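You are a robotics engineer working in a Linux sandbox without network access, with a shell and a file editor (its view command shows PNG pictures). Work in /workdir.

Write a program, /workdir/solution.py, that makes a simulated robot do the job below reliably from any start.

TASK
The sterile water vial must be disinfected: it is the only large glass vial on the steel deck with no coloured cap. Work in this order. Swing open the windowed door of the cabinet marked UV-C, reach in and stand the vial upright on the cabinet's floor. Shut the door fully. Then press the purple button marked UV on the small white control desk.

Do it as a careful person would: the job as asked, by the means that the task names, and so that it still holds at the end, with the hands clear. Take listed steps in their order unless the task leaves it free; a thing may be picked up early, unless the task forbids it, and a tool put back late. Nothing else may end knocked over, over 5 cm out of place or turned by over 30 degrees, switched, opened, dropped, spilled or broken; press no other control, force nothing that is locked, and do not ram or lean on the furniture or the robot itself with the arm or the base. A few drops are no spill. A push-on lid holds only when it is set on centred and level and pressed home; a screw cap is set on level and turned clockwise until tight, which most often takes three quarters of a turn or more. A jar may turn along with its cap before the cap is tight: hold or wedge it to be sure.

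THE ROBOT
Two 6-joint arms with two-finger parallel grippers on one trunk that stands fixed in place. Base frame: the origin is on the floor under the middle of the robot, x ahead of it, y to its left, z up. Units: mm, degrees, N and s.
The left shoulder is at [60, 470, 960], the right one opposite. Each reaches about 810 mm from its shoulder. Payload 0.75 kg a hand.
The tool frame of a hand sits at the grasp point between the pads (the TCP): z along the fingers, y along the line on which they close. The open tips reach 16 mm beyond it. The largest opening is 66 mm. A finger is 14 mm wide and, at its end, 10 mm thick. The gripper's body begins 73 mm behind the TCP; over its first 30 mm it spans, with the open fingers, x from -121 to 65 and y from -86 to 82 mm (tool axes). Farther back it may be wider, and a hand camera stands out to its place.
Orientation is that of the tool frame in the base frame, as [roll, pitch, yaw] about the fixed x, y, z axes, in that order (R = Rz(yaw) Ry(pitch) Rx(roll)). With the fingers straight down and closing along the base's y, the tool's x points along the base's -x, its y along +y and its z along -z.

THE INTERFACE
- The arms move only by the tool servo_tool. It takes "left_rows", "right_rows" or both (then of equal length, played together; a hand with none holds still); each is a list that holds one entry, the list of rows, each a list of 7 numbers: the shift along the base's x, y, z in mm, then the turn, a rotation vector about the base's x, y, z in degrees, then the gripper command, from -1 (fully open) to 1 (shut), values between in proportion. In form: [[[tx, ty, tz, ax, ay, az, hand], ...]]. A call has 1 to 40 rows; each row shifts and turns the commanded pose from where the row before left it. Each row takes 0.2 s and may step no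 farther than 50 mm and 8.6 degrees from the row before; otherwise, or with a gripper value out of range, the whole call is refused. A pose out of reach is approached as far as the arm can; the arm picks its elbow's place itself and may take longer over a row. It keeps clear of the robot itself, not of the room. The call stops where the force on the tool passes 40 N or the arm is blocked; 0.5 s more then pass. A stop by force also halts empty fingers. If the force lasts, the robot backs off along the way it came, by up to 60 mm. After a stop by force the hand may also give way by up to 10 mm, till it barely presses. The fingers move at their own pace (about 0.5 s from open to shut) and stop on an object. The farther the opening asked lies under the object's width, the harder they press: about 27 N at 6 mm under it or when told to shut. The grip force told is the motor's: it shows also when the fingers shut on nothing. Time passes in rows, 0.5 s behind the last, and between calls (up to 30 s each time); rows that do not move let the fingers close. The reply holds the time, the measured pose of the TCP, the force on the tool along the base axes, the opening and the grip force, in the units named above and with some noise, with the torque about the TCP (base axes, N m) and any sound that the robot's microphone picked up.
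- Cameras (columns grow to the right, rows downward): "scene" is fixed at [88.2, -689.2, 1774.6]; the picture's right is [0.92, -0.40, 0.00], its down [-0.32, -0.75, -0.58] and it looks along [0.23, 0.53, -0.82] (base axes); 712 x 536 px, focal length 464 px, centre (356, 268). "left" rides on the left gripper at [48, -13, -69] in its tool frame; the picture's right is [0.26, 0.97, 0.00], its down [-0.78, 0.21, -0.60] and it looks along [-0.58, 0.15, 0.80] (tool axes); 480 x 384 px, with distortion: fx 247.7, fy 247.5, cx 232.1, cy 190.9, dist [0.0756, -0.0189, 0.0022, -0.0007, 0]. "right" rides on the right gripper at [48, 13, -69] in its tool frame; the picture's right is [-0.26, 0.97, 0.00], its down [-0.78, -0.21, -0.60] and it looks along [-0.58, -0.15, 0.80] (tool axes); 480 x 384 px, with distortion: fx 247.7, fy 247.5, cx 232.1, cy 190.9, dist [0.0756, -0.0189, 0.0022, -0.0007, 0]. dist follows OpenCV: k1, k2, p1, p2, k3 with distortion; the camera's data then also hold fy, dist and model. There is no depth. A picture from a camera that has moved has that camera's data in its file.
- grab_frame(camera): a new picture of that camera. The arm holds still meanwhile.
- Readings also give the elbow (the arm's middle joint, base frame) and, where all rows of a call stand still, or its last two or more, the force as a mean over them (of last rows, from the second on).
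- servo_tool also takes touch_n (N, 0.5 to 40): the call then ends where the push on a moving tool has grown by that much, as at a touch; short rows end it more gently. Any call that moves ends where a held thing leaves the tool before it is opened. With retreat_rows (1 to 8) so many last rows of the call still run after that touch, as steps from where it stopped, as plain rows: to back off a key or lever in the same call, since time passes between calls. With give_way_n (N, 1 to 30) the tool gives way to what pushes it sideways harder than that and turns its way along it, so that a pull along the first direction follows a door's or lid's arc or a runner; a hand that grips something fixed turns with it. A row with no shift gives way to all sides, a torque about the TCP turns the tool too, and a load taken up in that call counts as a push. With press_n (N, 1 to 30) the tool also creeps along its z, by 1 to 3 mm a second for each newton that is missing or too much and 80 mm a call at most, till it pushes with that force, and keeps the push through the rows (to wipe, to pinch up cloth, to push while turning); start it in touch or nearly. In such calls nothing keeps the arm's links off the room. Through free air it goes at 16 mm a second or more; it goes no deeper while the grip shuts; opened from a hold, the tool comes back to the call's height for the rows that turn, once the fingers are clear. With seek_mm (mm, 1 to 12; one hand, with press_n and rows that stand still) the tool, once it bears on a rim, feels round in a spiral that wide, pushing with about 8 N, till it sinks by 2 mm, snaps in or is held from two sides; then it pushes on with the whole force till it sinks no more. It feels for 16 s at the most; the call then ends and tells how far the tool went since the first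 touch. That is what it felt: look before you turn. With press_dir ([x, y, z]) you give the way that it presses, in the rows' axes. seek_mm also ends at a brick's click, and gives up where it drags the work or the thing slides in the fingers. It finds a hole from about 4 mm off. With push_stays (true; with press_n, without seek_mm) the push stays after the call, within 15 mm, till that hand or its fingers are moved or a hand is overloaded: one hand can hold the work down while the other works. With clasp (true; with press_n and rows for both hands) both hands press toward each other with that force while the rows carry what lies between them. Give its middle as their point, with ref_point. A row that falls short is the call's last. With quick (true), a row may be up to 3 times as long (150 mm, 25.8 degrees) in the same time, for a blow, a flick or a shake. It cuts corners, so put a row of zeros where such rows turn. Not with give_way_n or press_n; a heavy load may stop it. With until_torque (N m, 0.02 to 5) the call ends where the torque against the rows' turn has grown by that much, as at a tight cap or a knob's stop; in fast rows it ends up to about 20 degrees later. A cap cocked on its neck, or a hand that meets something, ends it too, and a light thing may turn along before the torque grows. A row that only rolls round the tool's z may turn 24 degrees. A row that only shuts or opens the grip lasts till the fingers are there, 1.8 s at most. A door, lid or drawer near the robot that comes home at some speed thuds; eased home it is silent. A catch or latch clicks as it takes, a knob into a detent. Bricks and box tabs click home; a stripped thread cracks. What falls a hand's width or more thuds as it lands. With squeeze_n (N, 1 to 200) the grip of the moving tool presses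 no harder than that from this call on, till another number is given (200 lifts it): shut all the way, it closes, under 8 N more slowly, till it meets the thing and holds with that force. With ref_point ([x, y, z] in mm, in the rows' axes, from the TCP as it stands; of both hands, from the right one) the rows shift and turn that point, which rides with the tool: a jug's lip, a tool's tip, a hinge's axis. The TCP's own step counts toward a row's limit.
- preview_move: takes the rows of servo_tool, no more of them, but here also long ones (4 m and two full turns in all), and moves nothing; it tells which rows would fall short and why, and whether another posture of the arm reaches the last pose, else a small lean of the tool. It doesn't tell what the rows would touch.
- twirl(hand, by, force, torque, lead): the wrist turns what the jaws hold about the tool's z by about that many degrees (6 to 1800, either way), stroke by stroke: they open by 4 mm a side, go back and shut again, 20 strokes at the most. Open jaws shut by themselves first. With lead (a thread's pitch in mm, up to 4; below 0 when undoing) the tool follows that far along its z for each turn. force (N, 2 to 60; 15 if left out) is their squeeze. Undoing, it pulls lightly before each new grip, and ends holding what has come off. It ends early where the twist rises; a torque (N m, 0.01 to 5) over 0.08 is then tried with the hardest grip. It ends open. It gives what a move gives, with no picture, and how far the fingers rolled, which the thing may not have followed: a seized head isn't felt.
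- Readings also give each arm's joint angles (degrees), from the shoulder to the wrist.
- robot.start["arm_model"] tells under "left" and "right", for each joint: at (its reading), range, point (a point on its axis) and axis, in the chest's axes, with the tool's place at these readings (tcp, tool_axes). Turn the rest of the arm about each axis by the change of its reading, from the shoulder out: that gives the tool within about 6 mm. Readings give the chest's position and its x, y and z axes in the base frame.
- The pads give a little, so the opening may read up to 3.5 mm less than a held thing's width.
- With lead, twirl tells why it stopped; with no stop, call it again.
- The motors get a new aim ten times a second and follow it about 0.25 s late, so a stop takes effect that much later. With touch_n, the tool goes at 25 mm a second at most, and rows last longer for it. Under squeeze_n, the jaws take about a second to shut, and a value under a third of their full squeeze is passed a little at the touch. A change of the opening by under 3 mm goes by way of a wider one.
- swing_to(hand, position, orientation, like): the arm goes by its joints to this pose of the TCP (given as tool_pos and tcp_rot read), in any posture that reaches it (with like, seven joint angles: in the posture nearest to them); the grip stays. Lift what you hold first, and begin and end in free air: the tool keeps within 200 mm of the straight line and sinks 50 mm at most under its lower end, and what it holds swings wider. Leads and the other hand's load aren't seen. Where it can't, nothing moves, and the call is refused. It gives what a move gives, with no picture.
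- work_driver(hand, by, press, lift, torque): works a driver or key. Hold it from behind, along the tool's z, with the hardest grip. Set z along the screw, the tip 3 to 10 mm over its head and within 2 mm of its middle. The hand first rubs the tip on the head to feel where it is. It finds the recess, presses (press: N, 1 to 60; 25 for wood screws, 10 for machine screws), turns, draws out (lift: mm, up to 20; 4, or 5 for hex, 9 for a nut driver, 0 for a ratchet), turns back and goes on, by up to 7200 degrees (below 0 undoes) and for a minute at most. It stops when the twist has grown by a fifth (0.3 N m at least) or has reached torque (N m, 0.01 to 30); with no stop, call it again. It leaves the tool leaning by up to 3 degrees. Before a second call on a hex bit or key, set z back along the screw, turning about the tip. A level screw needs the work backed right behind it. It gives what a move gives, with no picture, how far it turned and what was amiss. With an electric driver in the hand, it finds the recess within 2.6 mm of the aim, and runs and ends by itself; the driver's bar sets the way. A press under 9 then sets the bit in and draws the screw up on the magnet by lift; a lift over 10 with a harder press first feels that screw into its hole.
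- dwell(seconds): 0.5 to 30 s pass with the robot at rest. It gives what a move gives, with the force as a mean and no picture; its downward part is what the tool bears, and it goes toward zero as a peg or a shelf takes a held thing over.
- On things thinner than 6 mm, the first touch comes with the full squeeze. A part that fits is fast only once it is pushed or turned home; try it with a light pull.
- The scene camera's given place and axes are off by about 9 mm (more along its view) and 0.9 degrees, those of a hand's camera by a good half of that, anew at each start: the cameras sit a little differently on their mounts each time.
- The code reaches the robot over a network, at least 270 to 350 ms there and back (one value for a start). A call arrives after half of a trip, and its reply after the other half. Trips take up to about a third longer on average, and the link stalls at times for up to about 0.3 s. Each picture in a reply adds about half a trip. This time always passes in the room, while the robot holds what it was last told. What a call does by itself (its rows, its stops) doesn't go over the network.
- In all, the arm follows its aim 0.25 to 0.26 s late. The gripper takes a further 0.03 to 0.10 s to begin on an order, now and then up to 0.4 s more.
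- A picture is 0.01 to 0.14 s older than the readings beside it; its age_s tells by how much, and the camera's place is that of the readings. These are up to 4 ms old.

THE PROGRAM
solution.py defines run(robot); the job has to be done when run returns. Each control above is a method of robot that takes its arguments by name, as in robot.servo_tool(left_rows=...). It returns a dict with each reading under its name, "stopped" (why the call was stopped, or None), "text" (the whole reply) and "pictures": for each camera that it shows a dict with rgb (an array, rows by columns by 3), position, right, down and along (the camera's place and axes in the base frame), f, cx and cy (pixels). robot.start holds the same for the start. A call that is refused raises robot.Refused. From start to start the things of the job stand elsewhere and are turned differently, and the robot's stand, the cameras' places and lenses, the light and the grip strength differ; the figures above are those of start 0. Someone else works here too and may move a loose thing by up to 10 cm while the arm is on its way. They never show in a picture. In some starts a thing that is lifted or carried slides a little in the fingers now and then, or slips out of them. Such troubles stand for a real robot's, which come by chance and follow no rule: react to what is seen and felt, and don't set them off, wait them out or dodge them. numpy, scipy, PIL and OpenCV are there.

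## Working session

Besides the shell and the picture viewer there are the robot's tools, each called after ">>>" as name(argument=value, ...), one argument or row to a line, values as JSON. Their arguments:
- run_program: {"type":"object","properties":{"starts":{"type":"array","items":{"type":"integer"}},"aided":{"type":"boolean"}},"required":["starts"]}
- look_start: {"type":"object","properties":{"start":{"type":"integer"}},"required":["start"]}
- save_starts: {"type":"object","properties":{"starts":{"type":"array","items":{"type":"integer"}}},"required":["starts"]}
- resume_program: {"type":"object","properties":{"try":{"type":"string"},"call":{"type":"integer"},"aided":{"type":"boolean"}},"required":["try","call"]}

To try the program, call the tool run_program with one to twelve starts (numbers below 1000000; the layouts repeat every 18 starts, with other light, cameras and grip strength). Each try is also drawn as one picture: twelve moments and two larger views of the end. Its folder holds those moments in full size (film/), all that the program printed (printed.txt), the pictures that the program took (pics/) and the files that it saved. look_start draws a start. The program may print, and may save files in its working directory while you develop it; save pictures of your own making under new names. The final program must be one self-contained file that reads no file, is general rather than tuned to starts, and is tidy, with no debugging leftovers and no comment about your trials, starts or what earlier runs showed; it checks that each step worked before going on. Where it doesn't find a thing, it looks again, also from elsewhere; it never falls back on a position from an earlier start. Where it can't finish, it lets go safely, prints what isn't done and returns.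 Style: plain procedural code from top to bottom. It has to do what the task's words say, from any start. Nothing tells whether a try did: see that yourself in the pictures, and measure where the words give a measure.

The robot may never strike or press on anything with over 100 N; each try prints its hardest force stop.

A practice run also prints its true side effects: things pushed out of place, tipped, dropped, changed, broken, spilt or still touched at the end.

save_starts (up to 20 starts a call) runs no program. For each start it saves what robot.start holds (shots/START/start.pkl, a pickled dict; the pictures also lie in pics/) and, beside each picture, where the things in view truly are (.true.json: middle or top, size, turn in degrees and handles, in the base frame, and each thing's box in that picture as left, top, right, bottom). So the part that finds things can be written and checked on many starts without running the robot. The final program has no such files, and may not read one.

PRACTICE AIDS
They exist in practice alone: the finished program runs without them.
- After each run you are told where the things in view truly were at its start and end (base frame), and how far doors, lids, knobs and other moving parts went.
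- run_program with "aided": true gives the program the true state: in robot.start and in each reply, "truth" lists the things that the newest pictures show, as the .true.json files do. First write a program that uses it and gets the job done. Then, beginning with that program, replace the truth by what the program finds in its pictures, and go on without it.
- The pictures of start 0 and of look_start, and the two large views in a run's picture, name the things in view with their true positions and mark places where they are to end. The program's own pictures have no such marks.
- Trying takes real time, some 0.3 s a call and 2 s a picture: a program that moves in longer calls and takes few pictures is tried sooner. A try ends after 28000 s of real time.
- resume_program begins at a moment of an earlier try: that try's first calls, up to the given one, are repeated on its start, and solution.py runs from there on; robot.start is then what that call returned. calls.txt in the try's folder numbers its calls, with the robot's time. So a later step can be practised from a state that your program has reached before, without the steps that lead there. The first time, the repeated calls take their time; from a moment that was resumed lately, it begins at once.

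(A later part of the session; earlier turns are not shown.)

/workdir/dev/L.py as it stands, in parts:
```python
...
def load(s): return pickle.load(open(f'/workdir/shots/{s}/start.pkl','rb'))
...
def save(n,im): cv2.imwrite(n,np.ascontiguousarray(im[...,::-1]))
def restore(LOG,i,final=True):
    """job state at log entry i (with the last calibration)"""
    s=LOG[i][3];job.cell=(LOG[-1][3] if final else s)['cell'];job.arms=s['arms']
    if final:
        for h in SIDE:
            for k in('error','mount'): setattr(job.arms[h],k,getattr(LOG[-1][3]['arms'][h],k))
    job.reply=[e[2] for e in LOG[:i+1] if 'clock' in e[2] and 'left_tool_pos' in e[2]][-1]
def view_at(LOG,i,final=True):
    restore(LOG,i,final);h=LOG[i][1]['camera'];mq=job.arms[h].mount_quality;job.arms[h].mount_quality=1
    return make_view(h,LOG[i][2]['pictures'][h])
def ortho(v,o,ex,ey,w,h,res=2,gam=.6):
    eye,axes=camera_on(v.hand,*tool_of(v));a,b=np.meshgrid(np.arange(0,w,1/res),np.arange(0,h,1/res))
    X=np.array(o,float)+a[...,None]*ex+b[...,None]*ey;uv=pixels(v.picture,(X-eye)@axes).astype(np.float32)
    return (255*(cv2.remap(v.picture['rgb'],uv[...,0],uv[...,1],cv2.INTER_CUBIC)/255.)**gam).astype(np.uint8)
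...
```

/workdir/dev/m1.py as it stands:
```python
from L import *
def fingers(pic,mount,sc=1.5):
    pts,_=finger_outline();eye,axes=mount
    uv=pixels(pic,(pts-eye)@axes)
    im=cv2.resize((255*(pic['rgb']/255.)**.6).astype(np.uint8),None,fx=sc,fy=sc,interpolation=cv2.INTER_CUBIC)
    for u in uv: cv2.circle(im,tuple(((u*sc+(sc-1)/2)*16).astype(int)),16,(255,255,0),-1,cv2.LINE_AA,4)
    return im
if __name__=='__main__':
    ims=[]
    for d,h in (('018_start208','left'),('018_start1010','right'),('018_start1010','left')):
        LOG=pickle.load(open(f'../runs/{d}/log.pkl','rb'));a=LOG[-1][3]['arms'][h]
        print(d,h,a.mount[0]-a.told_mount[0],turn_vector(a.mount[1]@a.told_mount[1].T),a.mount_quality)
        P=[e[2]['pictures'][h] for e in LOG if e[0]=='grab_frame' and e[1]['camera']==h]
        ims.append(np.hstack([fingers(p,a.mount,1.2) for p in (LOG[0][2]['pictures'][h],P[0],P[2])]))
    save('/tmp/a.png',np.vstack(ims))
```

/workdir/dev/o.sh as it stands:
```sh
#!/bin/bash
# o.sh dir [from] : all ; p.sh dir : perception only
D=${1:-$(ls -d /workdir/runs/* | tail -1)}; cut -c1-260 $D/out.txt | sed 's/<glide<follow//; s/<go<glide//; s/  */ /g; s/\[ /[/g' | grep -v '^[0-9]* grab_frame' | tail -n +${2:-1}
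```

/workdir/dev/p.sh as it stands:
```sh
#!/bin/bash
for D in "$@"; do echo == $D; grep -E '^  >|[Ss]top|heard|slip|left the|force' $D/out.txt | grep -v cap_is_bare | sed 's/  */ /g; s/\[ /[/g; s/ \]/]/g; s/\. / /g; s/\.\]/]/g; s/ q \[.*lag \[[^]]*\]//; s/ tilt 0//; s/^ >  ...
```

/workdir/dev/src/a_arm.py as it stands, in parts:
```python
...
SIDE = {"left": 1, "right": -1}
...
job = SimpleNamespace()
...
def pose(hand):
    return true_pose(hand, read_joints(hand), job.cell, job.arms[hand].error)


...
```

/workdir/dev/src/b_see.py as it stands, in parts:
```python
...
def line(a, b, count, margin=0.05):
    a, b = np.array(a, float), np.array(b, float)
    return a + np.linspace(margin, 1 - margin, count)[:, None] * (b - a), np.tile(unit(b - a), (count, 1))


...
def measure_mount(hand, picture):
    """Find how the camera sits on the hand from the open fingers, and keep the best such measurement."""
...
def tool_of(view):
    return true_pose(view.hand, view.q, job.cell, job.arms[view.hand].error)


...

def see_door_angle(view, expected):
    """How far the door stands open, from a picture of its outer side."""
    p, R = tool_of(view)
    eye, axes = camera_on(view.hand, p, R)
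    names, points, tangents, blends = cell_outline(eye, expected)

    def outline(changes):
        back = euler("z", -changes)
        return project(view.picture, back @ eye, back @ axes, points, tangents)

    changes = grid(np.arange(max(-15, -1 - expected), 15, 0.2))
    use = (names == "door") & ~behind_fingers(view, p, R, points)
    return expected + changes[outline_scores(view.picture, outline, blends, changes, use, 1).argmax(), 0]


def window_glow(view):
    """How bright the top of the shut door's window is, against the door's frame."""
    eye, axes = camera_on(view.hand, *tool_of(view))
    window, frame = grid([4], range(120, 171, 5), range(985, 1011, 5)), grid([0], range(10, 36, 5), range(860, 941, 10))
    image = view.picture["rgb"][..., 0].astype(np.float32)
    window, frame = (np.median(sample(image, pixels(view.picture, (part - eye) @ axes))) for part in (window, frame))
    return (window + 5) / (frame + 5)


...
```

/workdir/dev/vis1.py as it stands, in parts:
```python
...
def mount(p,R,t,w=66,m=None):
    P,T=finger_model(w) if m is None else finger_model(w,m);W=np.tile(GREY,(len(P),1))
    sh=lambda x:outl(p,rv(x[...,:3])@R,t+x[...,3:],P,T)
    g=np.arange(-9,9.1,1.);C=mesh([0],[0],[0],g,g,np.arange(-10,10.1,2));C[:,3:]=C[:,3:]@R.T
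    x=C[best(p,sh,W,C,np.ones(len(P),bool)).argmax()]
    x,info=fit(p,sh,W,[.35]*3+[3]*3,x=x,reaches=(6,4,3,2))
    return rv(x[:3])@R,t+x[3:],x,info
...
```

>>> run_program(
  starts=[208,1010,502,506,514,7003,7005,22],
  aided=true,
)

```text
start 208: the program ran to its end; ended at 209 s after 103 calls; force stops 0; side effects: none; picture: runs/021_start208/film.png
truly, at the start (base frame, mm): ultraviolet cabinet door middle [500.0, -35.0, 930.0], turned to 0.0 degrees (shut 0.0, open 120.0); sterile water vial middle [301.0, 167.0, 833.0], turned -48.0 degrees; ultraviolet start button middle [511.0, 237.0, 822.0], slid to -0.0 (shut 0.0, open 4.0); label print button middle [511.0, 196.0, 822.0], slid to -0.0 (shut 0.0, open 4.0); carousel index button middle [511.0, 277.0, 822.0], slid to -0.0 (shut 0.0, open 4.0); right mixer button middle [511.0, 318.0, 822.0], slid to -0.0 (shut 0.0, open 4.0); left mixer button middle [511.0, 359.0, 822.0], slid to -0.0 (shut 0.0, open 4.0); mix time dial middle [573.0, 260.0, 828.0], turned to -60.0 degrees (shut -60.0, open 60.0); cell power switch middle [583.0, 350.0, 838.0], turned to 22.0 degrees (shut -22.0, open 22.0); spray bottle trigger middle [695.0, 260.0, 960.0], turned to -0.0 degrees (shut 0.0, open 20.0)
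truly, at the end (base frame, mm): ultraviolet cabinet door middle [500.0, -35.0, 930.0], turned to 0.0 degrees (shut 0.0, open 120.0); ultraviolet start button middle [511.0, 237.0, 822.0], slid to -0.0 (shut 0.0, open 4.0); carousel index button middle [511.0, 277.0, 822.0], slid to -0.0 (shut 0.0, open 4.0); label print button middle [511.0, 196.0, 822.0], slid to -0.0 (shut 0.0, open 4.0); right mixer button middle [511.0, 318.0, 822.0], slid to -0.0 (shut 0.0, open 4.0); left mixer button middle [511.0, 359.0, 822.0], slid to -0.0 (shut 0.0, open 4.0); mix time dial middle [573.0, 260.0, 828.0], turned to -60.0 degrees (shut -60.0, open 60.0); cell power switch middle [583.0, 350.0, 838.0], turned to 22.0 degrees (shut -22.0, open 22.0); flip cap middle [553.0, 482.0, 893.0], turned -96.0 degrees; spray bottle trigger middle [695.0, 260.0, 960.0], turned to -0.0 degrees (shut 0.0, open 20.0); large meropenem vial middle [553.0, 482.0, 837.0], turned -96.0 degrees; flip cap middle [564.0, 550.0, 893.0], turned -111.0 degrees
truly, parts that move: ultraviolet cabinet door turns from 0 (shut) to 120 (open) degrees: 0 at the start, 0 to 80.9 on the way, 0 at the end; ultraviolet start button slides from 0 (shut) to 4 (open) mm: -0 at the start, -0 to 2.6 on the way, -0 at the end; label print button slides from 0 (shut) to 4 (open) mm: -0 at the start, -0 to -0 on the way, -0 at the end; carousel index button slides from 0 (shut) to 4 (open) mm: -0 at the start, -0 to -0 on the way, -0 at the end; right mixer button slides from 0 (shut) to 4 (open) mm: -0 at the start, -0 to -0 on the way, -0 at the end; left mixer button slides from 0 (shut) to 4 (open) mm: -0 at the start, -0 to -0 on the way, -0 at the end; mix time dial turns from -60 (shut) to 60 (open) degrees: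 -60 at the start, -60 to -60 on the way, -60 at the end; cell power switch turns from -22 (shut) to 22 (open) degrees: 22 at the start, 22 to 22 on the way, 22 at the end
The vial stands in the cabinet, the door is shut and the UV lamps are on.

start 1010: the program ran to its end; ended at 232 s after 120 calls; force stops 0; side effects: none; picture: runs/021_start1010/film.png
truly, at the start (base frame, mm): ultraviolet cabinet door middle [550.0, -85.0, 930.0], turned to 0.0 degrees (shut 0.0, open 120.0); sterile water vial middle [439.0, 251.0, 833.0], turned 93.0 degrees; ultraviolet start button middle [561.0, 186.0, 822.0], slid to -0.0 (shut 0.0, open 4.0); label print button middle [561.0, 146.0, 822.0], slid to -0.0 (shut 0.0, open 4.0); carousel index button middle [561.0, 227.0, 822.0], slid to -0.0 (shut 0.0, open 4.0); right mixer button middle [561.0, 268.0, 822.0], slid to -0.0 (shut 0.0, open 4.0); left mixer button middle [561.0, 309.0, 822.0], slid to -0.0 (shut 0.0, open 4.0); mix time dial middle [623.0, 210.0, 828.0], turned to -60.0 degrees (shut -60.0, open 60.0); cell power switch middle [633.0, 300.0, 838.0], turned to 22.0 degrees (shut -22.0, open 22.0); right cell drawer middle [391.0, 80.0, 635.0], slid to 0.0 (shut 0.0, open 360.0); spray bottle trigger middle [745.0, 210.0, 960.0], turned to -0.0 degrees (shut 0.0, open 20.0)
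truly, at the end (base frame, mm): ultraviolet cabinet door middle [550.0, -85.0, 930.0], turned to -0.0 degrees (shut 0.0, open 120.0); ultraviolet start button middle [561.0, 186.0, 822.0], slid to -0.0 (shut 0.0, open 4.0); carousel index button middle [561.0, 227.0, 822.0], slid to -0.0 (shut 0.0, open 4.0); label print button middle [561.0, 146.0, 822.0], slid to -0.0 (shut 0.0, open 4.0); right mixer button middle [561.0, 268.0, 822.0], slid to -0.0 (shut 0.0, open 4.0); left mixer button middle [561.0, 309.0, 822.0], slid to -0.0 (shut 0.0, open 4.0); mix time dial middle [623.0, 210.0, 828.0], turned to -60.0 degrees (shut -60.0, open 60.0); cell power switch middle [633.0, 300.0, 838.0], turned to 22.0 degrees (shut -22.0, open 22.0); flip cap middle [603.0, 432.0, 893.0], turned -96.0 degrees; spray bottle trigger middle [745.0, 210.0, 960.0], turned to -0.0 degrees (shut 0.0, open 20.0); large meropenem vial middle [603.0, 432.0, 837.0], turned -96.0 degrees
truly, parts that move: ultraviolet cabinet door turns from 0 (shut) to 120 (open) degrees: 0 at the start, 0 to 79.3 on the way, -0 at the end; ultraviolet start button slides from 0 (shut) to 4 (open) mm: -0 at the start, -0 to 4 on the way, -0 at the end; label print button slides from 0 (shut) to 4 (open) mm: -0 at the start, -0 to -0 on the way, -0 at the end; carousel index button slides from 0 (shut) to 4 (open) mm: -0 at the start, -0 to -0 on the way, -0 at the end; right mixer button slides from 0 (shut) to 4 (open) mm: -0 at the start, -0 to -0 on the way, -0 at the end; left mixer button slides from 0 (shut) to 4 (open) mm: -0 at the start, -0 to -0 on the way, -0 at the end; mix time dial turns from -60 (shut) to 60 (open) degrees: -60 at the start, -60 to -60 on the way, -60 at the end; cell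 power switch turns from -22 (shut) to 22 (open) degrees: 22 at the start, 22 to 22 on the way, 22 at the end
The vial stands in the cabinet, the door is shut and the UV lamps are on.

start 502: the program ran to its end; ended at 233 s after 114 calls; force stops 0; side effects: none; picture: runs/021_start502/film.png
truly, at the start (base frame, mm): ultraviolet cabinet door middle [500.0, -135.0, 930.0], turned to 0.0 degrees (shut 0.0, open 120.0); sterile water vial middle [382.0, 304.0, 833.0], turned -136.0 degrees; ultraviolet start button middle [511.0, 137.0, 822.0], slid to -0.0 (shut 0.0, open 4.0); label print button middle [511.0, 96.0, 822.0], slid to -0.0 (shut 0.0, open 4.0); carousel index button middle [511.0, 177.0, 822.0], slid to -0.0 (shut 0.0, open 4.0); right mixer button middle [511.0, 218.0, 822.0], slid to -0.0 (shut 0.0, open 4.0); left mixer button middle [511.0, 259.0, 822.0], slid to -0.0 (shut 0.0, open 4.0); mix time dial middle [573.0, 160.0, 828.0], turned to -60.0 degrees (shut -60.0, open 60.0); cell power switch middle [583.0, 250.0, 838.0], turned to 22.0 degrees (shut -22.0, open 22.0); spray bottle trigger middle [695.0, 160.0, 960.0], turned to -0.0 degrees (shut 0.0, open 20.0); flip cap middle [553.0, 382.0, 893.0], turned -96.0 degrees
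truly, at the end (base frame, mm): ultraviolet cabinet door middle [500.0, -135.0, 930.0], turned to -0.0 degrees (shut 0.0, open 120.0); ultraviolet start button middle [511.0, 137.0, 822.0], slid to -0.0 (shut 0.0, open 4.0); carousel index button middle [511.0, 177.0, 822.0], slid to -0.0 (shut 0.0, open 4.0); label print button middle [511.0, 96.0, 822.0], slid to -0.0 (shut 0.0, open 4.0); right mixer button middle [511.0, 218.0, 822.0], slid to -0.0 (shut 0.0, open 4.0); left mixer button middle [511.0, 259.0, 822.0], slid to -0.0 (shut 0.0, open 4.0); mix time dial middle [573.0, 160.0, 828.0], turned to -60.0 degrees (shut -60.0, open 60.0); cell power switch middle [583.0, 250.0, 838.0], turned to 22.0 degrees (shut -22.0, open 22.0); flip cap middle [553.0, 382.0, 893.0], turned -96.0 degrees; spray bottle trigger middle [695.0, 160.0, 960.0], turned to -0.0 degrees (shut 0.0, open 20.0); large meropenem vial middle [553.0, 382.0, 837.0], turned -96.0 degrees; flip cap middle [564.0, 450.0, 893.0], turned -111.0 degrees
truly, parts that move: ultraviolet cabinet door turns from 0 (shut) to 120 (open) degrees: 0 at the start, 0 to 78.7 on the way, -0 at the end; ultraviolet start button slides from 0 (shut) to 4 (open) mm: -0 at the start, -0 to 2.9 on the way, -0 at the end; label print button slides from 0 (shut) to 4 (open) mm: -0 at the start, -0 to -0 on the way, -0 at the end; carousel index button slides from 0 (shut) to 4 (open) mm: -0 at the start, -0 to -0 on the way, -0 at the end; right mixer button slides from 0 (shut) to 4 (open) mm: -0 at the start, -0 to -0 on the way, -0 at the end; left mixer button slides from 0 (shut) to 4 (open) mm: -0 at the start, -0 to -0 on the way, -0 at the end; mix time dial turns from -60 (shut) to 60 (open) degrees: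 -60 at the start, -60 to -60 on the way, -60 at the end; cell power switch turns from -22 (shut) to 22 (open) degrees: 22 at the start, 22 to 22 on the way, 22 at the end
The vial stands in the cabinet, the door is shut and the UV lamps are on.

start 506: the program ran to its end; ended at 221 s after 114 calls; force stops 0; side effects: none; picture: runs/021_start506/film.png
truly, at the start (base frame, mm): ultraviolet cabinet door middle [550.0, -85.0, 930.0], turned to 0.0 degrees (shut 0.0, open 120.0); sterile water vial middle [439.0, 251.0, 833.0], turned 93.0 degrees; ultraviolet start button middle [561.0, 187.0, 822.0], slid to -0.0 (shut 0.0, open 4.0); label print button middle [561.0, 146.0, 822.0], slid to -0.0 (shut 0.0, open 4.0); carousel index button middle [561.0, 227.0, 822.0], slid to -0.0 (shut 0.0, open 4.0); right mixer button middle [561.0, 268.0, 822.0], slid to -0.0 (shut 0.0, open 4.0)
truly, at the end (base frame, mm): ultraviolet cabinet door middle [550.0, -85.0, 930.0], turned to 0.0 degrees (shut 0.0, open 120.0); ultraviolet start button middle [561.0, 187.0, 822.0], slid to -0.0 (shut 0.0, open 4.0); carousel index button middle [561.0, 227.0, 822.0], slid to -0.0 (shut 0.0, open 4.0); label print button middle [561.0, 146.0, 822.0], slid to -0.0 (shut 0.0, open 4.0); right mixer button middle [561.0, 268.0, 822.0], slid to -0.0 (shut 0.0, open 4.0); left mixer button middle [561.0, 309.0, 822.0], slid to -0.0 (shut 0.0, open 4.0); mix time dial middle [623.0, 210.0, 828.0], turned to -60.0 degrees (shut -60.0, open 60.0); cell power switch middle [633.0, 300.0, 838.0], turned to 22.0 degrees (shut -22.0, open 22.0); flip cap middle [603.0, 432.0, 893.0], turned -96.0 degrees; spray bottle trigger middle [745.0, 210.0, 960.0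], turned to -0.0 degrees (shut 0.0, open 20.0); large meropenem vial middle [603.0, 432.0, 837.0], turned -96.0 degrees
truly, parts that move: ultraviolet cabinet door turns from 0 (shut) to 120 (open) degrees: 0 at the start, 0 to 79.6 on the way, 0 at the end; ultraviolet start button slides from 0 (shut) to 4 (open) mm: -0 at the start, -0 to 2.5 on the way, -0 at the end; label print button slides from 0 (shut) to 4 (open) mm: -0 at the start, -0 to -0 on the way, -0 at the end; carousel index button slides from 0 (shut) to 4 (open) mm: -0 at the start, -0 to -0 on the way, -0 at the end; right mixer button slides from 0 (shut) to 4 (open) mm: -0 at the start, -0 to -0 on the way, -0 at the end; bench scale tare button slides from 0 (shut) to 2 (open) mm: -0 at the start, -0 to -0 on the way, -0 at the end; left mixer button slides from 0 (shut) to 4 (open) mm: -0 at the start, -0 to -0 on the way, -0 at the end; mix time dial turns from -60 (shut) to 60 (open) degrees: -60 at the start, -60 to -60 on the way, -60 at the end
The vial stands in the cabinet, the door is shut and the UV lamps are on.

start 514: the program ran to its end; ended at 204 s after 99 calls; force stops 0; side effects: none; picture: runs/021_start514/film.png
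truly, at the start (base frame, mm): ultraviolet cabinet door middle [500.0, -35.0, 930.0], turned to 0.0 degrees (shut 0.0, open 120.0); sterile water vial middle [301.0, 167.0, 833.0], turned -48.0 degrees; ultraviolet start button middle [511.0, 236.0, 822.0], slid to -0.0 (shut 0.0, open 4.0); label print button middle [511.0, 196.0, 822.0], slid to -0.0 (shut 0.0, open 4.0); carousel index button middle [511.0, 277.0, 822.0], slid to -0.0 (shut 0.0, open 4.0); right mixer button middle [511.0, 318.0, 822.0], slid to -0.0 (shut 0.0, open 4.0); mix time dial middle [573.0, 260.0, 828.0], turned to -60.0 degrees (shut -60.0, open 60.0); left mixer button middle [511.0, 359.0, 822.0], slid to -0.0 (shut 0.0, open 4.0); cell power switch middle [583.0, 350.0, 838.0], turned to 22.0 degrees (shut -22.0, open 22.0); spray bottle trigger middle [695.0, 260.0, 960.0], turned to -0.0 degrees (shut 0.0, open 20.0); flip cap middle [553.0, 482.0, 893.0], turned -96.0 degrees; spray bottle middle [700.0, 230.0, 892.0], turned -80.0 degrees; large meropenem vial middle [553.0, 482.0, 837.0], turned -96.0 degrees; flip cap middle [564.0, 550.0, 893.0], turned -111.0 degrees
truly, at the end (base frame, mm): ultraviolet cabinet door middle [500.0, -35.0, 930.0], turned to -0.0 degrees (shut 0.0, open 120.0); ultraviolet start button middle [511.0, 236.0, 822.0], slid to -0.0 (shut 0.0, open 4.0); carousel index button middle [511.0, 277.0, 822.0], slid to -0.0 (shut 0.0, open 4.0); label print button middle [511.0, 196.0, 822.0], slid to -0.0 (shut 0.0, open 4.0); right mixer button middle [511.0, 318.0, 822.0], slid to -0.0 (shut 0.0, open 4.0); left mixer button middle [511.0, 359.0, 822.0], slid to -0.0 (shut 0.0, open 4.0); mix time dial middle [573.0, 260.0, 828.0], turned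 to -60.0 degrees (shut -60.0, open 60.0); cell power switch middle [583.0, 350.0, 838.0], turned to 22.0 degrees (shut -22.0, open 22.0); flip cap middle [553.0, 482.0, 893.0], turned -96.0 degrees; spray bottle trigger middle [695.0, 260.0, 960.0], turned to -0.0 degrees (shut 0.0, open 20.0); large meropenem vial middle [553.0, 482.0, 837.0], turned -96.0 degrees; flip cap middle [564.0, 550.0, 893.0], turned -111.0 degrees
truly, parts that move: ultraviolet cabinet door turns from 0 (shut) to 120 (open) degrees: 0 at the start, 0 to 80.4 on the way, -0 at the end; ultraviolet start button slides from 0 (shut) to 4 (open) mm: -0 at the start, -0 to 3.7 on the way, -0 at the end; label print button slides from 0 (shut) to 4 (open) mm: -0 at the start, -0 to -0 on the way, -0 at the end; carousel index button slides from 0 (shut) to 4 (open) mm: -0 at the start, -0 to -0 on the way, -0 at the end; right mixer button slides from 0 (shut) to 4 (open) mm: -0 at the start, -0 to -0 on the way, -0 at the end; mix time dial turns from -60 (shut) to 60 (open) degrees: -60 at the start, -60 to -60 on the way, -60 at the end; left mixer button slides from 0 (shut) to 4 (open) mm: -0 at the start, -0 to -0 on the way, -0 at the end; cell power switch turns from -22 (shut) to 22 (open) degrees: 22 at the start, 22 to 22 on the way, 22 at the end
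The vial stands in the cabinet, the door is shut and the UV lamps are on.

start 7003: the program ran to its end; ended at 211 s after 104 calls; force stops 0; side effects: none; picture: runs/021_start7003/film.png
truly, at the start (base frame, mm): ultraviolet cabinet door middle [500.0, 15.0, 930.0], turned to 0.0 degrees (shut 0.0, open 120.0); sterile water vial middle [277.0, 303.0, 833.0], turned 104.0 degrees; ultraviolet start button middle [511.0, 287.0, 822.0], slid to -0.0 (shut 0.0, open 4.0); label print button middle [511.0, 246.0, 822.0], slid to -0.0 (shut 0.0, open 4.0); carousel index button middle [511.0, 327.0, 822.0], slid to -0.0 (shut 0.0, open 4.0); right mixer button middle [511.0, 368.0, 822.0], slid to -0.0 (shut 0.0, open 4.0); left mixer button middle [511.0, 409.0, 822.0], slid to -0.0 (shut 0.0, open 4.0); mix time dial middle [573.0, 310.0, 828.0], turned to -60.0 degrees (shut -60.0, open 60.0); spray bottle trigger middle [695.0, 310.0, 960.0], turned to -0.0 degrees (shut 0.0, open 20.0); cell power switch middle [583.0, 400.0, 838.0], turned to 22.0 degrees (shut -22.0, open 22.0); flip cap middle [553.0, 532.0, 893.0], turned -96.0 degrees
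truly, at the end (base frame, mm): ultraviolet cabinet door middle [500.0, 15.0, 930.0], turned to 0.0 degrees (shut 0.0, open 120.0); ultraviolet start button middle [511.0, 287.0, 822.0], slid to -0.0 (shut 0.0, open 4.0); carousel index button middle [511.0, 327.0, 822.0], slid to -0.0 (shut 0.0, open 4.0); label print button middle [511.0, 246.0, 822.0], slid to -0.0 (shut 0.0, open 4.0); right mixer button middle [511.0, 368.0, 822.0], slid to -0.0 (shut 0.0, open 4.0); left mixer button middle [511.0, 409.0, 822.0], slid to -0.0 (shut 0.0, open 4.0); mix time dial middle [573.0, 310.0, 828.0], turned to -60.0 degrees (shut -60.0, open 60.0); cell power switch middle [583.0, 400.0, 838.0], turned to 22.0 degrees (shut -22.0, open 22.0); flip cap middle [553.0, 532.0, 893.0], turned -96.0 degrees; spray bottle trigger middle [695.0, 310.0, 960.0], turned to -0.0 degrees (shut 0.0, open 20.0); large meropenem vial middle [553.0, 532.0, 837.0], turned -96.0 degrees; flip cap middle [564.0, 600.0, 893.0], turned -111.0 degrees
truly, parts that move: ultraviolet cabinet door turns from 0 (shut) to 120 (open) degrees: 0 at the start, 0 to 81.1 on the way, 0 at the end; ultraviolet start button slides from 0 (shut) to 4 (open) mm: -0 at the start, -0 to 3.2 on the way, -0 at the end; label print button slides from 0 (shut) to 4 (open) mm: -0 at the start, -0 to -0 on the way, -0 at the end; carousel index button slides from 0 (shut) to 4 (open) mm: -0 at the start, -0 to -0 on the way, -0 at the end; right mixer button slides from 0 (shut) to 4 (open) mm: -0 at the start, -0 to -0 on the way, -0 at the end; left mixer button slides from 0 (shut) to 4 (open) mm: -0 at the start, -0 to -0 on the way, -0 at the end; mix time dial turns from -60 (shut) to 60 (open) degrees: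 -60 at the start, -60 to -60 on the way, -60 at the end; spray bottle trigger turns from 0 (shut) to 20 (open) degrees: -0 at the start, -0 to -0 on the way, -0 at the end
The vial stands in the cabinet, the door is shut and the UV lamps are on.

start 7005: the program ran to its end; ended at 200 s after 102 calls; force stops 0; side effects: none; picture: runs/021_start7005/film.png
truly, at the start (base frame, mm): ultraviolet cabinet door middle [500.0, 15.0, 930.0], turned to 0.0 degrees (shut 0.0, open 120.0); sterile water vial middle [376.0, 460.0, 833.0], turned 132.0 degrees; ultraviolet start button middle [511.0, 286.0, 822.0], slid to -0.0 (shut 0.0, open 4.0); label print button middle [511.0, 246.0, 822.0], slid to -0.0 (shut 0.0, open 4.0); carousel index button middle [511.0, 327.0, 822.0], slid to -0.0 (shut 0.0, open 4.0); right mixer button middle [511.0, 368.0, 822.0], slid to -0.0 (shut 0.0, open 4.0); left mixer button middle [511.0, 409.0, 822.0], slid to -0.0 (shut 0.0, open 4.0); mix time dial middle [573.0, 310.0, 828.0], turned to -60.0 degrees (shut -60.0, open 60.0); cell power switch middle [583.0, 400.0, 838.0], turned to 22.0 degrees (shut -22.0, open 22.0); spray bottle trigger middle [695.0, 310.0, 960.0], turned to -0.0 degrees (shut 0.0, open 20.0); flip cap middle [553.0, 532.0, 893.0], turned -96.0 degrees; spray bottle middle [700.0, 280.0, 892.0], turned -80.0 degrees; large meropenem vial middle [553.0, 532.0, 837.0], turned -96.0 degrees
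truly, at the end (base frame, mm): ultraviolet cabinet door middle [500.0, 15.0, 930.0], turned to -0.0 degrees (shut 0.0, open 120.0); ultraviolet start button middle [511.0, 286.0, 822.0], slid to -0.0 (shut 0.0, open 4.0); carousel index button middle [511.0, 327.0, 822.0], slid to -0.0 (shut 0.0, open 4.0); label print button middle [511.0, 246.0, 822.0], slid to -0.0 (shut 0.0, open 4.0); right mixer button middle [511.0, 368.0, 822.0], slid to -0.0 (shut 0.0, open 4.0); left mixer button middle [511.0, 409.0, 822.0], slid to -0.0 (shut 0.0, open 4.0); mix time dial middle [573.0, 310.0, 828.0], turned to -60.0 degrees (shut -60.0, open 60.0); cell power switch middle [583.0, 400.0, 838.0], turned to 22.0 degrees (shut -22.0, open 22.0); flip cap middle [553.0, 532.0, 893.0], turned -96.0 degrees; spray bottle trigger middle [695.0, 310.0, 960.0], turned to -0.0 degrees (shut 0.0, open 20.0); large meropenem vial middle [553.0, 532.0, 837.0], turned -96.0 degrees; flip cap middle [564.0, 600.0, 893.0], turned -111.0 degrees
truly, parts that move: ultraviolet cabinet door turns from 0 (shut) to 120 (open) degrees: 0 at the start, 0 to 80.6 on the way, -0 at the end; ultraviolet start button slides from 0 (shut) to 4 (open) mm: -0 at the start, -0 to 3 on the way, -0 at the end; label print button slides from 0 (shut) to 4 (open) mm: -0 at the start, -0 to -0 on the way, -0 at the end; carousel index button slides from 0 (shut) to 4 (open) mm: -0 at the start, -0 to -0 on the way, -0 at the end; right mixer button slides from 0 (shut) to 4 (open) mm: -0 at the start, -0 to -0 on the way, -0 at the end; left mixer button slides from 0 (shut) to 4 (open) mm: -0 at the start, -0 to -0 on the way, -0 at the end; mix time dial turns from -60 (shut) to 60 (open) degrees: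 -60 at the start, -60 to -60 on the way, -60 at the end; cell power switch turns from -22 (shut) to 22 (open) degrees: 22 at the start, 22 to 22 on the way, 22 at the end
The vial stands in the cabinet, the door is shut and the UV lamps are on.

start 22: the program ran to its end; ended at 220 s after 117 calls; force stops 0; side effects: none; picture: runs/021_start22/film.png
truly, at the start (base frame, mm): ultraviolet cabinet door middle [500.0, -135.0, 930.0], turned to 0.0 degrees (shut 0.0, open 120.0); sterile water vial middle [446.0, 241.0, 833.0], turned 21.0 degrees; ultraviolet start button middle [511.0, 137.0, 822.0], slid to -0.0 (shut 0.0, open 4.0); carousel index button middle [511.0, 177.0, 822.0], slid to -0.0 (shut 0.0, open 4.0); label print button middle [511.0, 96.0, 822.0], slid to -0.0 (shut 0.0, open 4.0); right mixer button middle [511.0, 218.0, 822.0], slid to -0.0 (shut 0.0, open 4.0); left mixer button middle [511.0, 259.0, 822.0], slid to -0.0 (shut 0.0, open 4.0); mix time dial middle [573.0, 160.0, 828.0], turned to -60.0 degrees (shut -60.0, open 60.0); cell power switch middle [583.0, 250.0, 838.0], turned to 22.0 degrees (shut -22.0, open 22.0); flip cap middle [553.0, 382.0, 893.0], turned -96.0 degrees; spray bottle trigger middle [695.0, 160.0, 960.0], turned to -0.0 degrees (shut 0.0, open 20.0); large meropenem vial middle [553.0, 382.0, 837.0], turned -96.0 degrees; spray bottle middle [700.0, 130.0, 892.0], turned -80.0 degrees; right cell drawer middle [340.0, 30.0, 635.0], slid to 0.0 (shut 0.0, open 360.0)
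truly, at the end (base frame, mm): ultraviolet cabinet door middle [500.0, -135.0, 930.0], turned to -0.0 degrees (shut 0.0, open 120.0); ultraviolet start button middle [511.0, 137.0, 822.0], slid to -0.0 (shut 0.0, open 4.0); carousel index button middle [511.0, 177.0, 822.0], slid to -0.0 (shut 0.0, open 4.0); label print button middle [511.0, 96.0, 822.0], slid to -0.0 (shut 0.0, open 4.0); right mixer button middle [511.0, 218.0, 822.0], slid to -0.0 (shut 0.0, open 4.0); left mixer button middle [511.0, 259.0, 822.0], slid to -0.0 (shut 0.0, open 4.0); mix time dial middle [573.0, 160.0, 828.0], turned to -60.0 degrees (shut -60.0, open 60.0); cell power switch middle [583.0, 250.0, 838.0], turned to 22.0 degrees (shut -22.0, open 22.0); flip cap middle [553.0, 382.0, 893.0], turned -96.0 degrees; spray bottle trigger middle [695.0, 160.0, 960.0], turned to -0.0 degrees (shut 0.0, open 20.0); large meropenem vial middle [553.0, 382.0, 837.0], turned -96.0 degrees; flip cap middle [564.0, 450.0, 893.0], turned -111.0 degrees
truly, parts that move: ultraviolet cabinet door turns from 0 (shut) to 120 (open) degrees: 0 at the start, 0 to 79.9 on the way, -0 at the end; ultraviolet start button slides from 0 (shut) to 4 (open) mm: -0 at the start, -0 to 4 on the way, -0 at the end; carousel index button slides from 0 (shut) to 4 (open) mm: -0 at the start, -0 to -0 on the way, -0 at the end; label print button slides from 0 (shut) to 4 (open) mm: -0 at the start, -0 to -0 on the way, -0 at the end; right mixer button slides from 0 (shut) to 4 (open) mm: -0 at the start, -0 to -0 on the way, -0 at the end; left mixer button slides from 0 (shut) to 4 (open) mm: -0 at the start, -0 to -0 on the way, -0 at the end; mix time dial turns from -60 (shut) to 60 (open) degrees: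 -60 at the start, -60 to -60 on the way, -60 at the end; cell power switch turns from -22 (shut) to 22 (open) degrees: 22 at the start, 22 to 22 on the way, 22 at the end
The vial stands in the cabinet, the door is shut and the UV lamps are on.
```

```bash
cd /workdir; dev/p.sh runs/021_start* | sed 's/on_deck/D/g; s/near/N/g; s/in_hand/H/g; s/window_glow/g/g; s/see_door_angle/door/'
```

```text
== runs/021_start1010
mount l [1.6 -5.6 2.3] 0.87 7;mount r [0.6 2.4 22.2] 0.9 13;D [-104.4 486] 0.61=[-105 486];D [-105.6 486.4] 0.64=[-105 486];D [-105.2 486] 0.61=[-105 486];D [-105.6 486.4] 0.64=[-105 486];plan_grasp 0 20;N [-102 486.1 779.4] 0.41=[-105 486];N [-94 486.7 778.8] 0.49=[-105 486];N [-106.2 485.5 775] 0.44=[-105 486];N [-106.7 485.5 773.8] 0.52=[-105 486];H [1.5 60.7 17.6] 0.49=[-108 489 789] tilt 1;H [3.3 59.5 18.4] 0.55=[-48 221 828] tilt 1;H [4.2 58.9 18.8] 0.57=[28 203 826] tilt 1;N [49.1 201.2 812.4] 0.48=[54 199 810];N [93.3 189.7 808.8] 0.52=[90 190 810];click;door -0.2;g 1.04;click;g 2.17;
== runs/021_start208
mount l [2.7 -3.7 23.2] 0.87 7;mount r [-3 -1.3 -2.1] 0.99 7;D [-191.6 350.8] 0.5=[-193 352];D [-192.8 352.8] 0.64=[-193 352];D [-191.6 350.4] 0.52=[-193 352];D [-192.8 353.6] 0.67=[-193 352];plan_grasp -75 20;N [-192.8 351.5 783] 0.47=[-193 352];N [-193.2 354.1 783.8] 0.58=[-193 352];N [-191.2 351.5 783] 0.5=[-193 352];N [-192.5 353.9 779] 0.4=[-193 352];H [5.4 55.6 18.4] 0.36=[-197 353 792] tilt 1;H [6 55.3 18.8] 0.44=[-46 184 827] tilt 1;H [5.4 56.5 18.8] 0.46=[63 169 827];N [84.6 164.2 809.6] 0.49=[86 164 810];click;door -0.2;g 1.19;click;click;g 2.51;
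== runs/021_start22
mount l [-6.5 -0.4 8.9] 0.94 1;mount r [-0.5 -0.7 -0.7] 0.96 3;D [-48.8 526] 0.5=[-48 526];D [-46.8 525.6] 0.53=[-48 526];D [-49.2 524.8] 0.49=[-48 526];D [-46.8 525.6] 0.53=[-48 526];plan_grasp 0 20;N [-46.8 525.6 781] 0.42=[-48 526];N [-48 526.2 781.8] 0.44=[-48 526];N [-49.3 525.6 778.6] 0.41=[-48 526];N [-44.5 527.7 781.2] 0.35=[-48 526];H [5.4 58.9 20.4] 0.35=[-50 530 790] tilt 1;H [8.1 55.9 19.6] 0.54=[-42 222 826];H [7.2 56.2 18.8] 0.53=[23 201 823];N [47 193.5 810] 0.52=[47 192 810];N [69.6 182.9 810] 0.5=[71 182 810];click;door 0.2;g 1.02;click;g 2.3;
== runs/021_start502
mount l [3.9 -8.5 7.1] 0.89 7;mount r [-4.5 -1.7 -2.6] 1.0 9;D [-111.2 589.6] 0.58=[-112 589];D [-113.2 590.8] 0.57=[-112 589];D [-111.6 589.6] 0.6=[-112 589];D [-112.4 590.8] 0.57=[-112 589];plan_grasp 0 20;N [-115.4 588.1 782.4] 0.46=[-112 589];N [-116.3 587.5 776.4] 0.32=[-112 589];N [-113.3 587.8 777] 0.31=[-112 589];N [-115.8 588.4 780.2] 0.38=[-112 589];H [5.1 56.2 14.4] 0.34=[-113 593 793];H [4.5 60.4 17.2] 0.48=[-45 221 825];H [4.5 60.4 17.2] 0.46=[27 201 824] tilt 1;N [46.5 197.1 811.8] 0.45=[52 195 810];N [75.3 187.3 807] 0.5=[78 185 810];click;door -0.0;g 1.11;click;g 2.67;
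== runs/021_start506
mount l [-4.1 -11.1 -4.9] 0.81 7;mount r [-2.8 -0.1 0.7] 0.97 7;D [-105.2 487.2] 0.6=[-105 486];D [-105.6 487.2] 0.62=[-105 486];D [-105.2 486.4] 0.59=[-105 486];D [-105.2 486.4] 0.62=[-105 486];plan_grasp 0 20;N [-98.6 484.6 778.2] 0.39=[-105 486];N [-94.2 487 779.8] 0.4=[-105 486];N [-98.4 487.9 778.8] 0.33=[-105 486];N [-99 487.9 781.8] 0.38=[-105 486];H [-0.9 60.7 18.4] 0.45=[-106 492 788] tilt 1;H [1.8 58 18.4] 0.53=[-50 221 827];H [2.1 57.7 18.4] 0.52=[27 204 824] tilt 1;N [52.5 151.6 805.4] 0.46=[52 200 810];N [49.2 199.8 808.6] 0.5=[52 200 810];click;door -0.2;g 1.04;click;g 2.31;
== runs/021_start514
mount l [0.9 -6.2 -10.5] 1.0 3;mount r [0.7 -3.2 7.6] 0.99 5;D [-192.4 352.8] 0.53=[-193 352];D [-193.2 353.6] 0.6=[-193 352];D [-193.2 352.8] 0.53=[-193 352];D [-192.8 354] 0.61=[-193 352];plan_grasp -75 20;N [-192.8 356.7 784.8] 0.54=[-193 352];N [-193.2 359.1 780.8] 0.53=[-193 352];N [-187.7 348.4 784.2] 0.44=[-193 352];N [-191.9 355.6 778.2] 0.47=[-193 352];H [7.8 58 18.8] 0.51=[-194 352 792];H [7.2 64 16] 0.49=[-44 185 820] tilt 2;H [7.8 64 16] 0.5=[62 168 823] tilt 2;N [86.9 162.4 811] 0.52=[88 163 810];click;door -0.0;g 1.17;click;g 2.55;
== runs/021_start7003
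mount l [-4.8 0.8 6.8] 0.93 7;mount r [-2.6 -0 9] 0.97 7;D [-215.6 438.4] 0.78=[-217 438];D [-215.2 438.8] 0.66=[-217 438];D [-216.4 438.4] 0.78=[-217 438];D [-215.2 438.8] 0.66=[-217 438];plan_grasp -95 20;N [-213.1 434.3 782] 0.48=[-217 438];N [-211 434 783] 0.52=[-217 438];N [-212.9 441.3] 0.44=[-217 438];N [-212.3 439.7 779.8] 0.45=[-217 438];H [5.4 56.2 19.6] 0.46=[-218 437 795];H [5.7 56.2 19.6] 0.59=[-45 184 827];H [5.4 56.2 18.8] 0.58=[61 169 825];N [85.2 164.7 811.4] 0.53=[86 164 810];click;door 0.2;g 1.07;click;click;g 2.29;
== runs/021_start7005
mount l [5.5 -1.6 5.3] 0.93 3;mount r [-3.3 6.3 3.2] 0.99 3;D [-118 595.2] 0.42=[-118 595];D [-117.2 594.4] 0.72=[-118 595];D [-118 594.8] 0.41=[-118 595];D [-117.2 594.4] 0.72=[-118 595];plan_grasp 30 20;N [-115.1 598 779.4] 0.44=[-118 595];N [-120 595.8 781.2] 0.39=[-118 595];N [-115 597.1 781.2] 0.43=[-118 595];N [-118.9 595.8 778.6] 0.44=[-118 595];H [2.4 56.2 17.6] 0.47=[-121 597 794] tilt 1;H [1.5 57.4 18.4] 0.61=[-45 183 826];H [2.4 56.2 17.6] 0.6=[60 168 825];N [79.9 165.1 813] 0.45=[85 163 810];click;door -0.0;g 1.11;click;g 2.28;
```

```bash
cd /workdir/dev; cat > sl.py <<'E'
from L import *
for d in sorted(sum([glob.glob(a) for a in sys.argv[1:]],[])):
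    LOG=pickle.load(open(d+'/log.pkl','rb'));o=[];pos=set()
    dr=[t for t in LOG[0][2].get('truth',[]) if t['name']=='ultraviolet cabinet door']
    for i,e in enumerate(LOG):
        if e[0]!='grab_frame' or e[1]['camera']!='left': continue
        t=[t for t in e[2].get('truth',[]) if t['name']=='sterile water vial']
        if t and e[3]['arms']['left'].holding:
            restore(LOG,i);p,R=pose('left');o.append(f"{p[2]-t[0]['foot_top_z'][0]:.0f}/{job.reply['left_finger_force']:.0f}N")
    print(d[8:],*o,end=' | ')
E
python sl.py '../runs/01[3-8]*' '../runs/021*'; cd ..; dev/o.sh runs/021_start208 | grep -A8 'press_uv<set_jaws' | cut -c1-150 | head -14
```

```text
013_start3 | 013_start5 | 014_start3 61/33N 61/33N 64/33N | 014_start5 | 015_start5 | 016_start5 | 017_start10 56/28N 56/28N 56/28N | 017_start11 57/29N 55/28N 55/29N | 017_start15 59/20N 58/20N 57/20N | 017_start5 58/31N 56/31N 57/31N | 017_start7 58/23N 57/23N 57/23N | 017_start8 58/24N 57/23N 58/22N | 018_start1010 | 018_start107 59/33N 59/33N 59/33N | 018_start17 60/24N 60/24N 59/24N | 018_start2011 58/34N 58/33N 57/33N | 018_start208 57/33N 57/33N 56/33N | 018_start30012 58/33N 55/33N 56/34N | 018_start309 60/33N 56/31N 56/32N | 018_start400013 58/32N 55/32N 52/31N | 021_start1010 59/33N 61/32N 60/33N | 021_start208 57/33N 57/33N 56/33N | 021_start22 58/33N 56/32N 56/33N | 021_start502 58/20N 60/20N 59/20N | 021_start506 60/32N 61/32N 60/32N | 021_start514 59/24N 66/24N 66/23N | 021_start7003 57/21N 55/21N 55/21N | 021_start7005 58/33N 58/33N 57/33N | 92 191 press_uv<set_jaws l [-49. 419. 956.8] [-0.6 64.9 -0.4] F [-11 7 -2] w 0.2 24.8 q [38 8 104 -21 49 51] lag [-1 2 -1] 
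93 193 press_uv l [19.3 423.1 880.2] [0.1 64.8 0.1] F [-12 7 2] w 0.2 25.2 q [32 24 97 -22 40 48] lag [-1 2 -1] 
94 195 press_uv l [17.6 424.6 854.1] [0.7 65.2 0.3] F [2 -2 6] w 0.2 25.2 q [32 27 98 -24 36 50] lag [-1 1 -1] 
95 196 press_uv l [20.3 420. 857. ] [-1.1 64.9 -0.5] F [-12 8 2] w 0.2 25.0 q [33 27 97 -23 36 50] lag [-1 -2 0] 
96 197 press_uv l [17.2 420.9 853.5] [0.3 65.2 0.1] F [1 0 4] w 0.2 24.8 q [33 27 98 -24 36 51] lag [-2 -1 -2] 
97 198 press_uv<follow l [16.8 421.7 847.2] [0.8 65.5 0.3] F [1 -2 7] w 0.2 25.0 q [33 28 98 -24 36 51] lag [-1 0 0] 
98 200 press_uv<follow l [16.9 421.6 846. ] [0.8 65.4 0.3] F [1 -2 7] w 0.2 24.7 q [33 28 98 -25 36 51] lag [-1 0 0] 
99 201 press_uv<follow l [17.4 421.5 844.6] [0.4 65.3 0.3] F [0 -3 9] w 0.2 24.9 q [33 28 98 -25 35 51] lag [-1 0 0] heard: click
100 203 press_uv l [18.3 421.7 878.7] [1.2 65.4 0.7] F [1 -1 -9] w 0.2 25.0 q [33 24 96 -22 41 47] lag [-1 0 0] heard: click
101 205 press_uv<set_jaws l [18.6 421.5 879.8] [0.6 65.4 0.3] F [3 -1 -9] w 65.7 0.1 q [33 24 96 -22 41 47] lag [-1 0 1] 
102 208 press_uv l [-202.6 439.3 1091.6] [-3.8 79.6 -0.7] F [2 0 -9] w 65.7 0.0 q [48 -13 100 -8 86 49] lag [-1 0 1] 
 > window_glow 2.51
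```

```bash
cd /workdir/dev; cat > m5.py <<'E'
from L import *
from m1 import fingers
ims=[]
for d in sorted(glob.glob('../runs/021*')):
    LOG=pickle.load(open(d+'/log.pkl','rb'))
    for h in SIDE:
        P=[LOG[0][2]['pictures'][h]]+[e[2]['pictures'][h] for e in LOG if e[0]=='grab_frame' and e[1]['camera']==h and 'know_cam' in e[3]['tag']]
        if len(P)<3: continue
        restore(LOG,len(LOG)-1);a=job.arms[h];o=[]
        for p in P+[dict(P[0],rgb=np.mean([p['rgb'] for p in P],0)),dict(P[0],rgb=np.max([p['rgb'] for p in P],0))]:
            a.mount_quality=0;measure_mount(h,p);o.append(f'{a.mount_quality:.2f}')
        print(d[8:],h,*o,(a.mount[0]-a.told_mount[0])@a.told_mount[1])
        if d[-3:] in('506','502') and h=='left': ims.append(np.hstack([fingers(p,a.mount,.9) for p in P]))
save('/tmp/a.png',np.vstack(ims))
E
python m5.py
```

```text
021_start1010 left 0.84 0.77 0.80 0.87 0.83 0.99 [ 1.7 -5.5  2.3]
021_start1010 right 0.87 0.84 0.83 0.90 0.90 0.94 [ 0.6  2.3 22.3]
021_start208 left 0.81 0.77 0.74 0.87 0.80 0.93 [ 2.7 -3.7 23.2]
021_start502 left 0.51 0.76 0.80 0.89 0.87 0.99 [ 3.9 -8.5  7.1]
021_start506 left 0.74 0.74 0.80 0.81 0.87 0.97 [ -4.  -11.1  -4.9]
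021_start7003 left 0.64 0.81 0.80 0.93 0.87 0.94 [-4.7  0.8  7. ]
```

View /tmp/a.png

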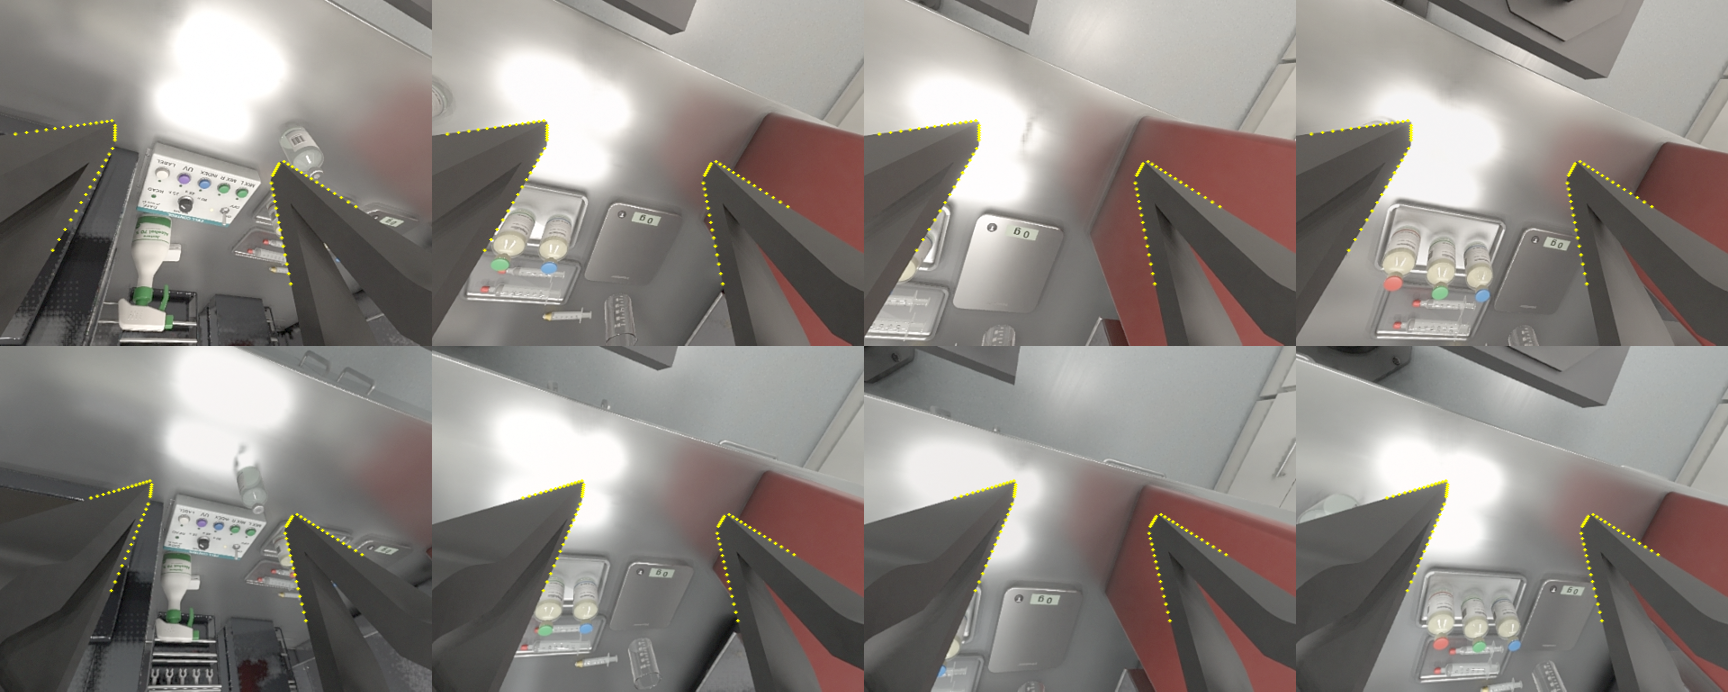

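```bash
cd /workdir/dev; cat > w1.py <<'E'
from L import *
LOG=pickle.load(open('../runs/021_start502/log.pkl','rb'))
I=[i for i,e in enumerate(LOG) if e[0]=='grab_frame' and e[1]['camera']=='left'][:3];ims=[]
for i in I[1:]:
    v=view_at(LOG,i);im=ortho(v,(300,1300,780),np.array([0,-1,0]),np.array([-1,0,0]),900,700,res=.8)
    for y in range(500,1300,100): cv2.putText(im,str(y),(int((1300-y)*.8),12),0,.4,(255,255,0));cv2.line(im,(int((1300-y)*.8),0),(int((1300-y)*.8),560),(255,255,0),1)
    for x in range(-300,300,100): cv2.putText(im,str(x),(0,int((300-x)*.8)),0,.4,(255,255,0));cv2.line(im,(0,int((300-x)*.8)),(720,int((300-x)*.8)),(255,255,0),1)
    ims.append(im);print(tool_of(v)[0])
save('/tmp/a.png',np.hstack(ims))
E
python w1.py; cd ..; for d in runs/021* runs/018*; do grep 'press_uv<follow' $d/out.txt | wc -l; done | tr '\n' ' '
```

```text
[-216.6  927.6 1106.6]
[-187.9  688.3 1104.5]
5 3 5 4 3 3 3 3 0 4 6 5 21 3 4 5 
```

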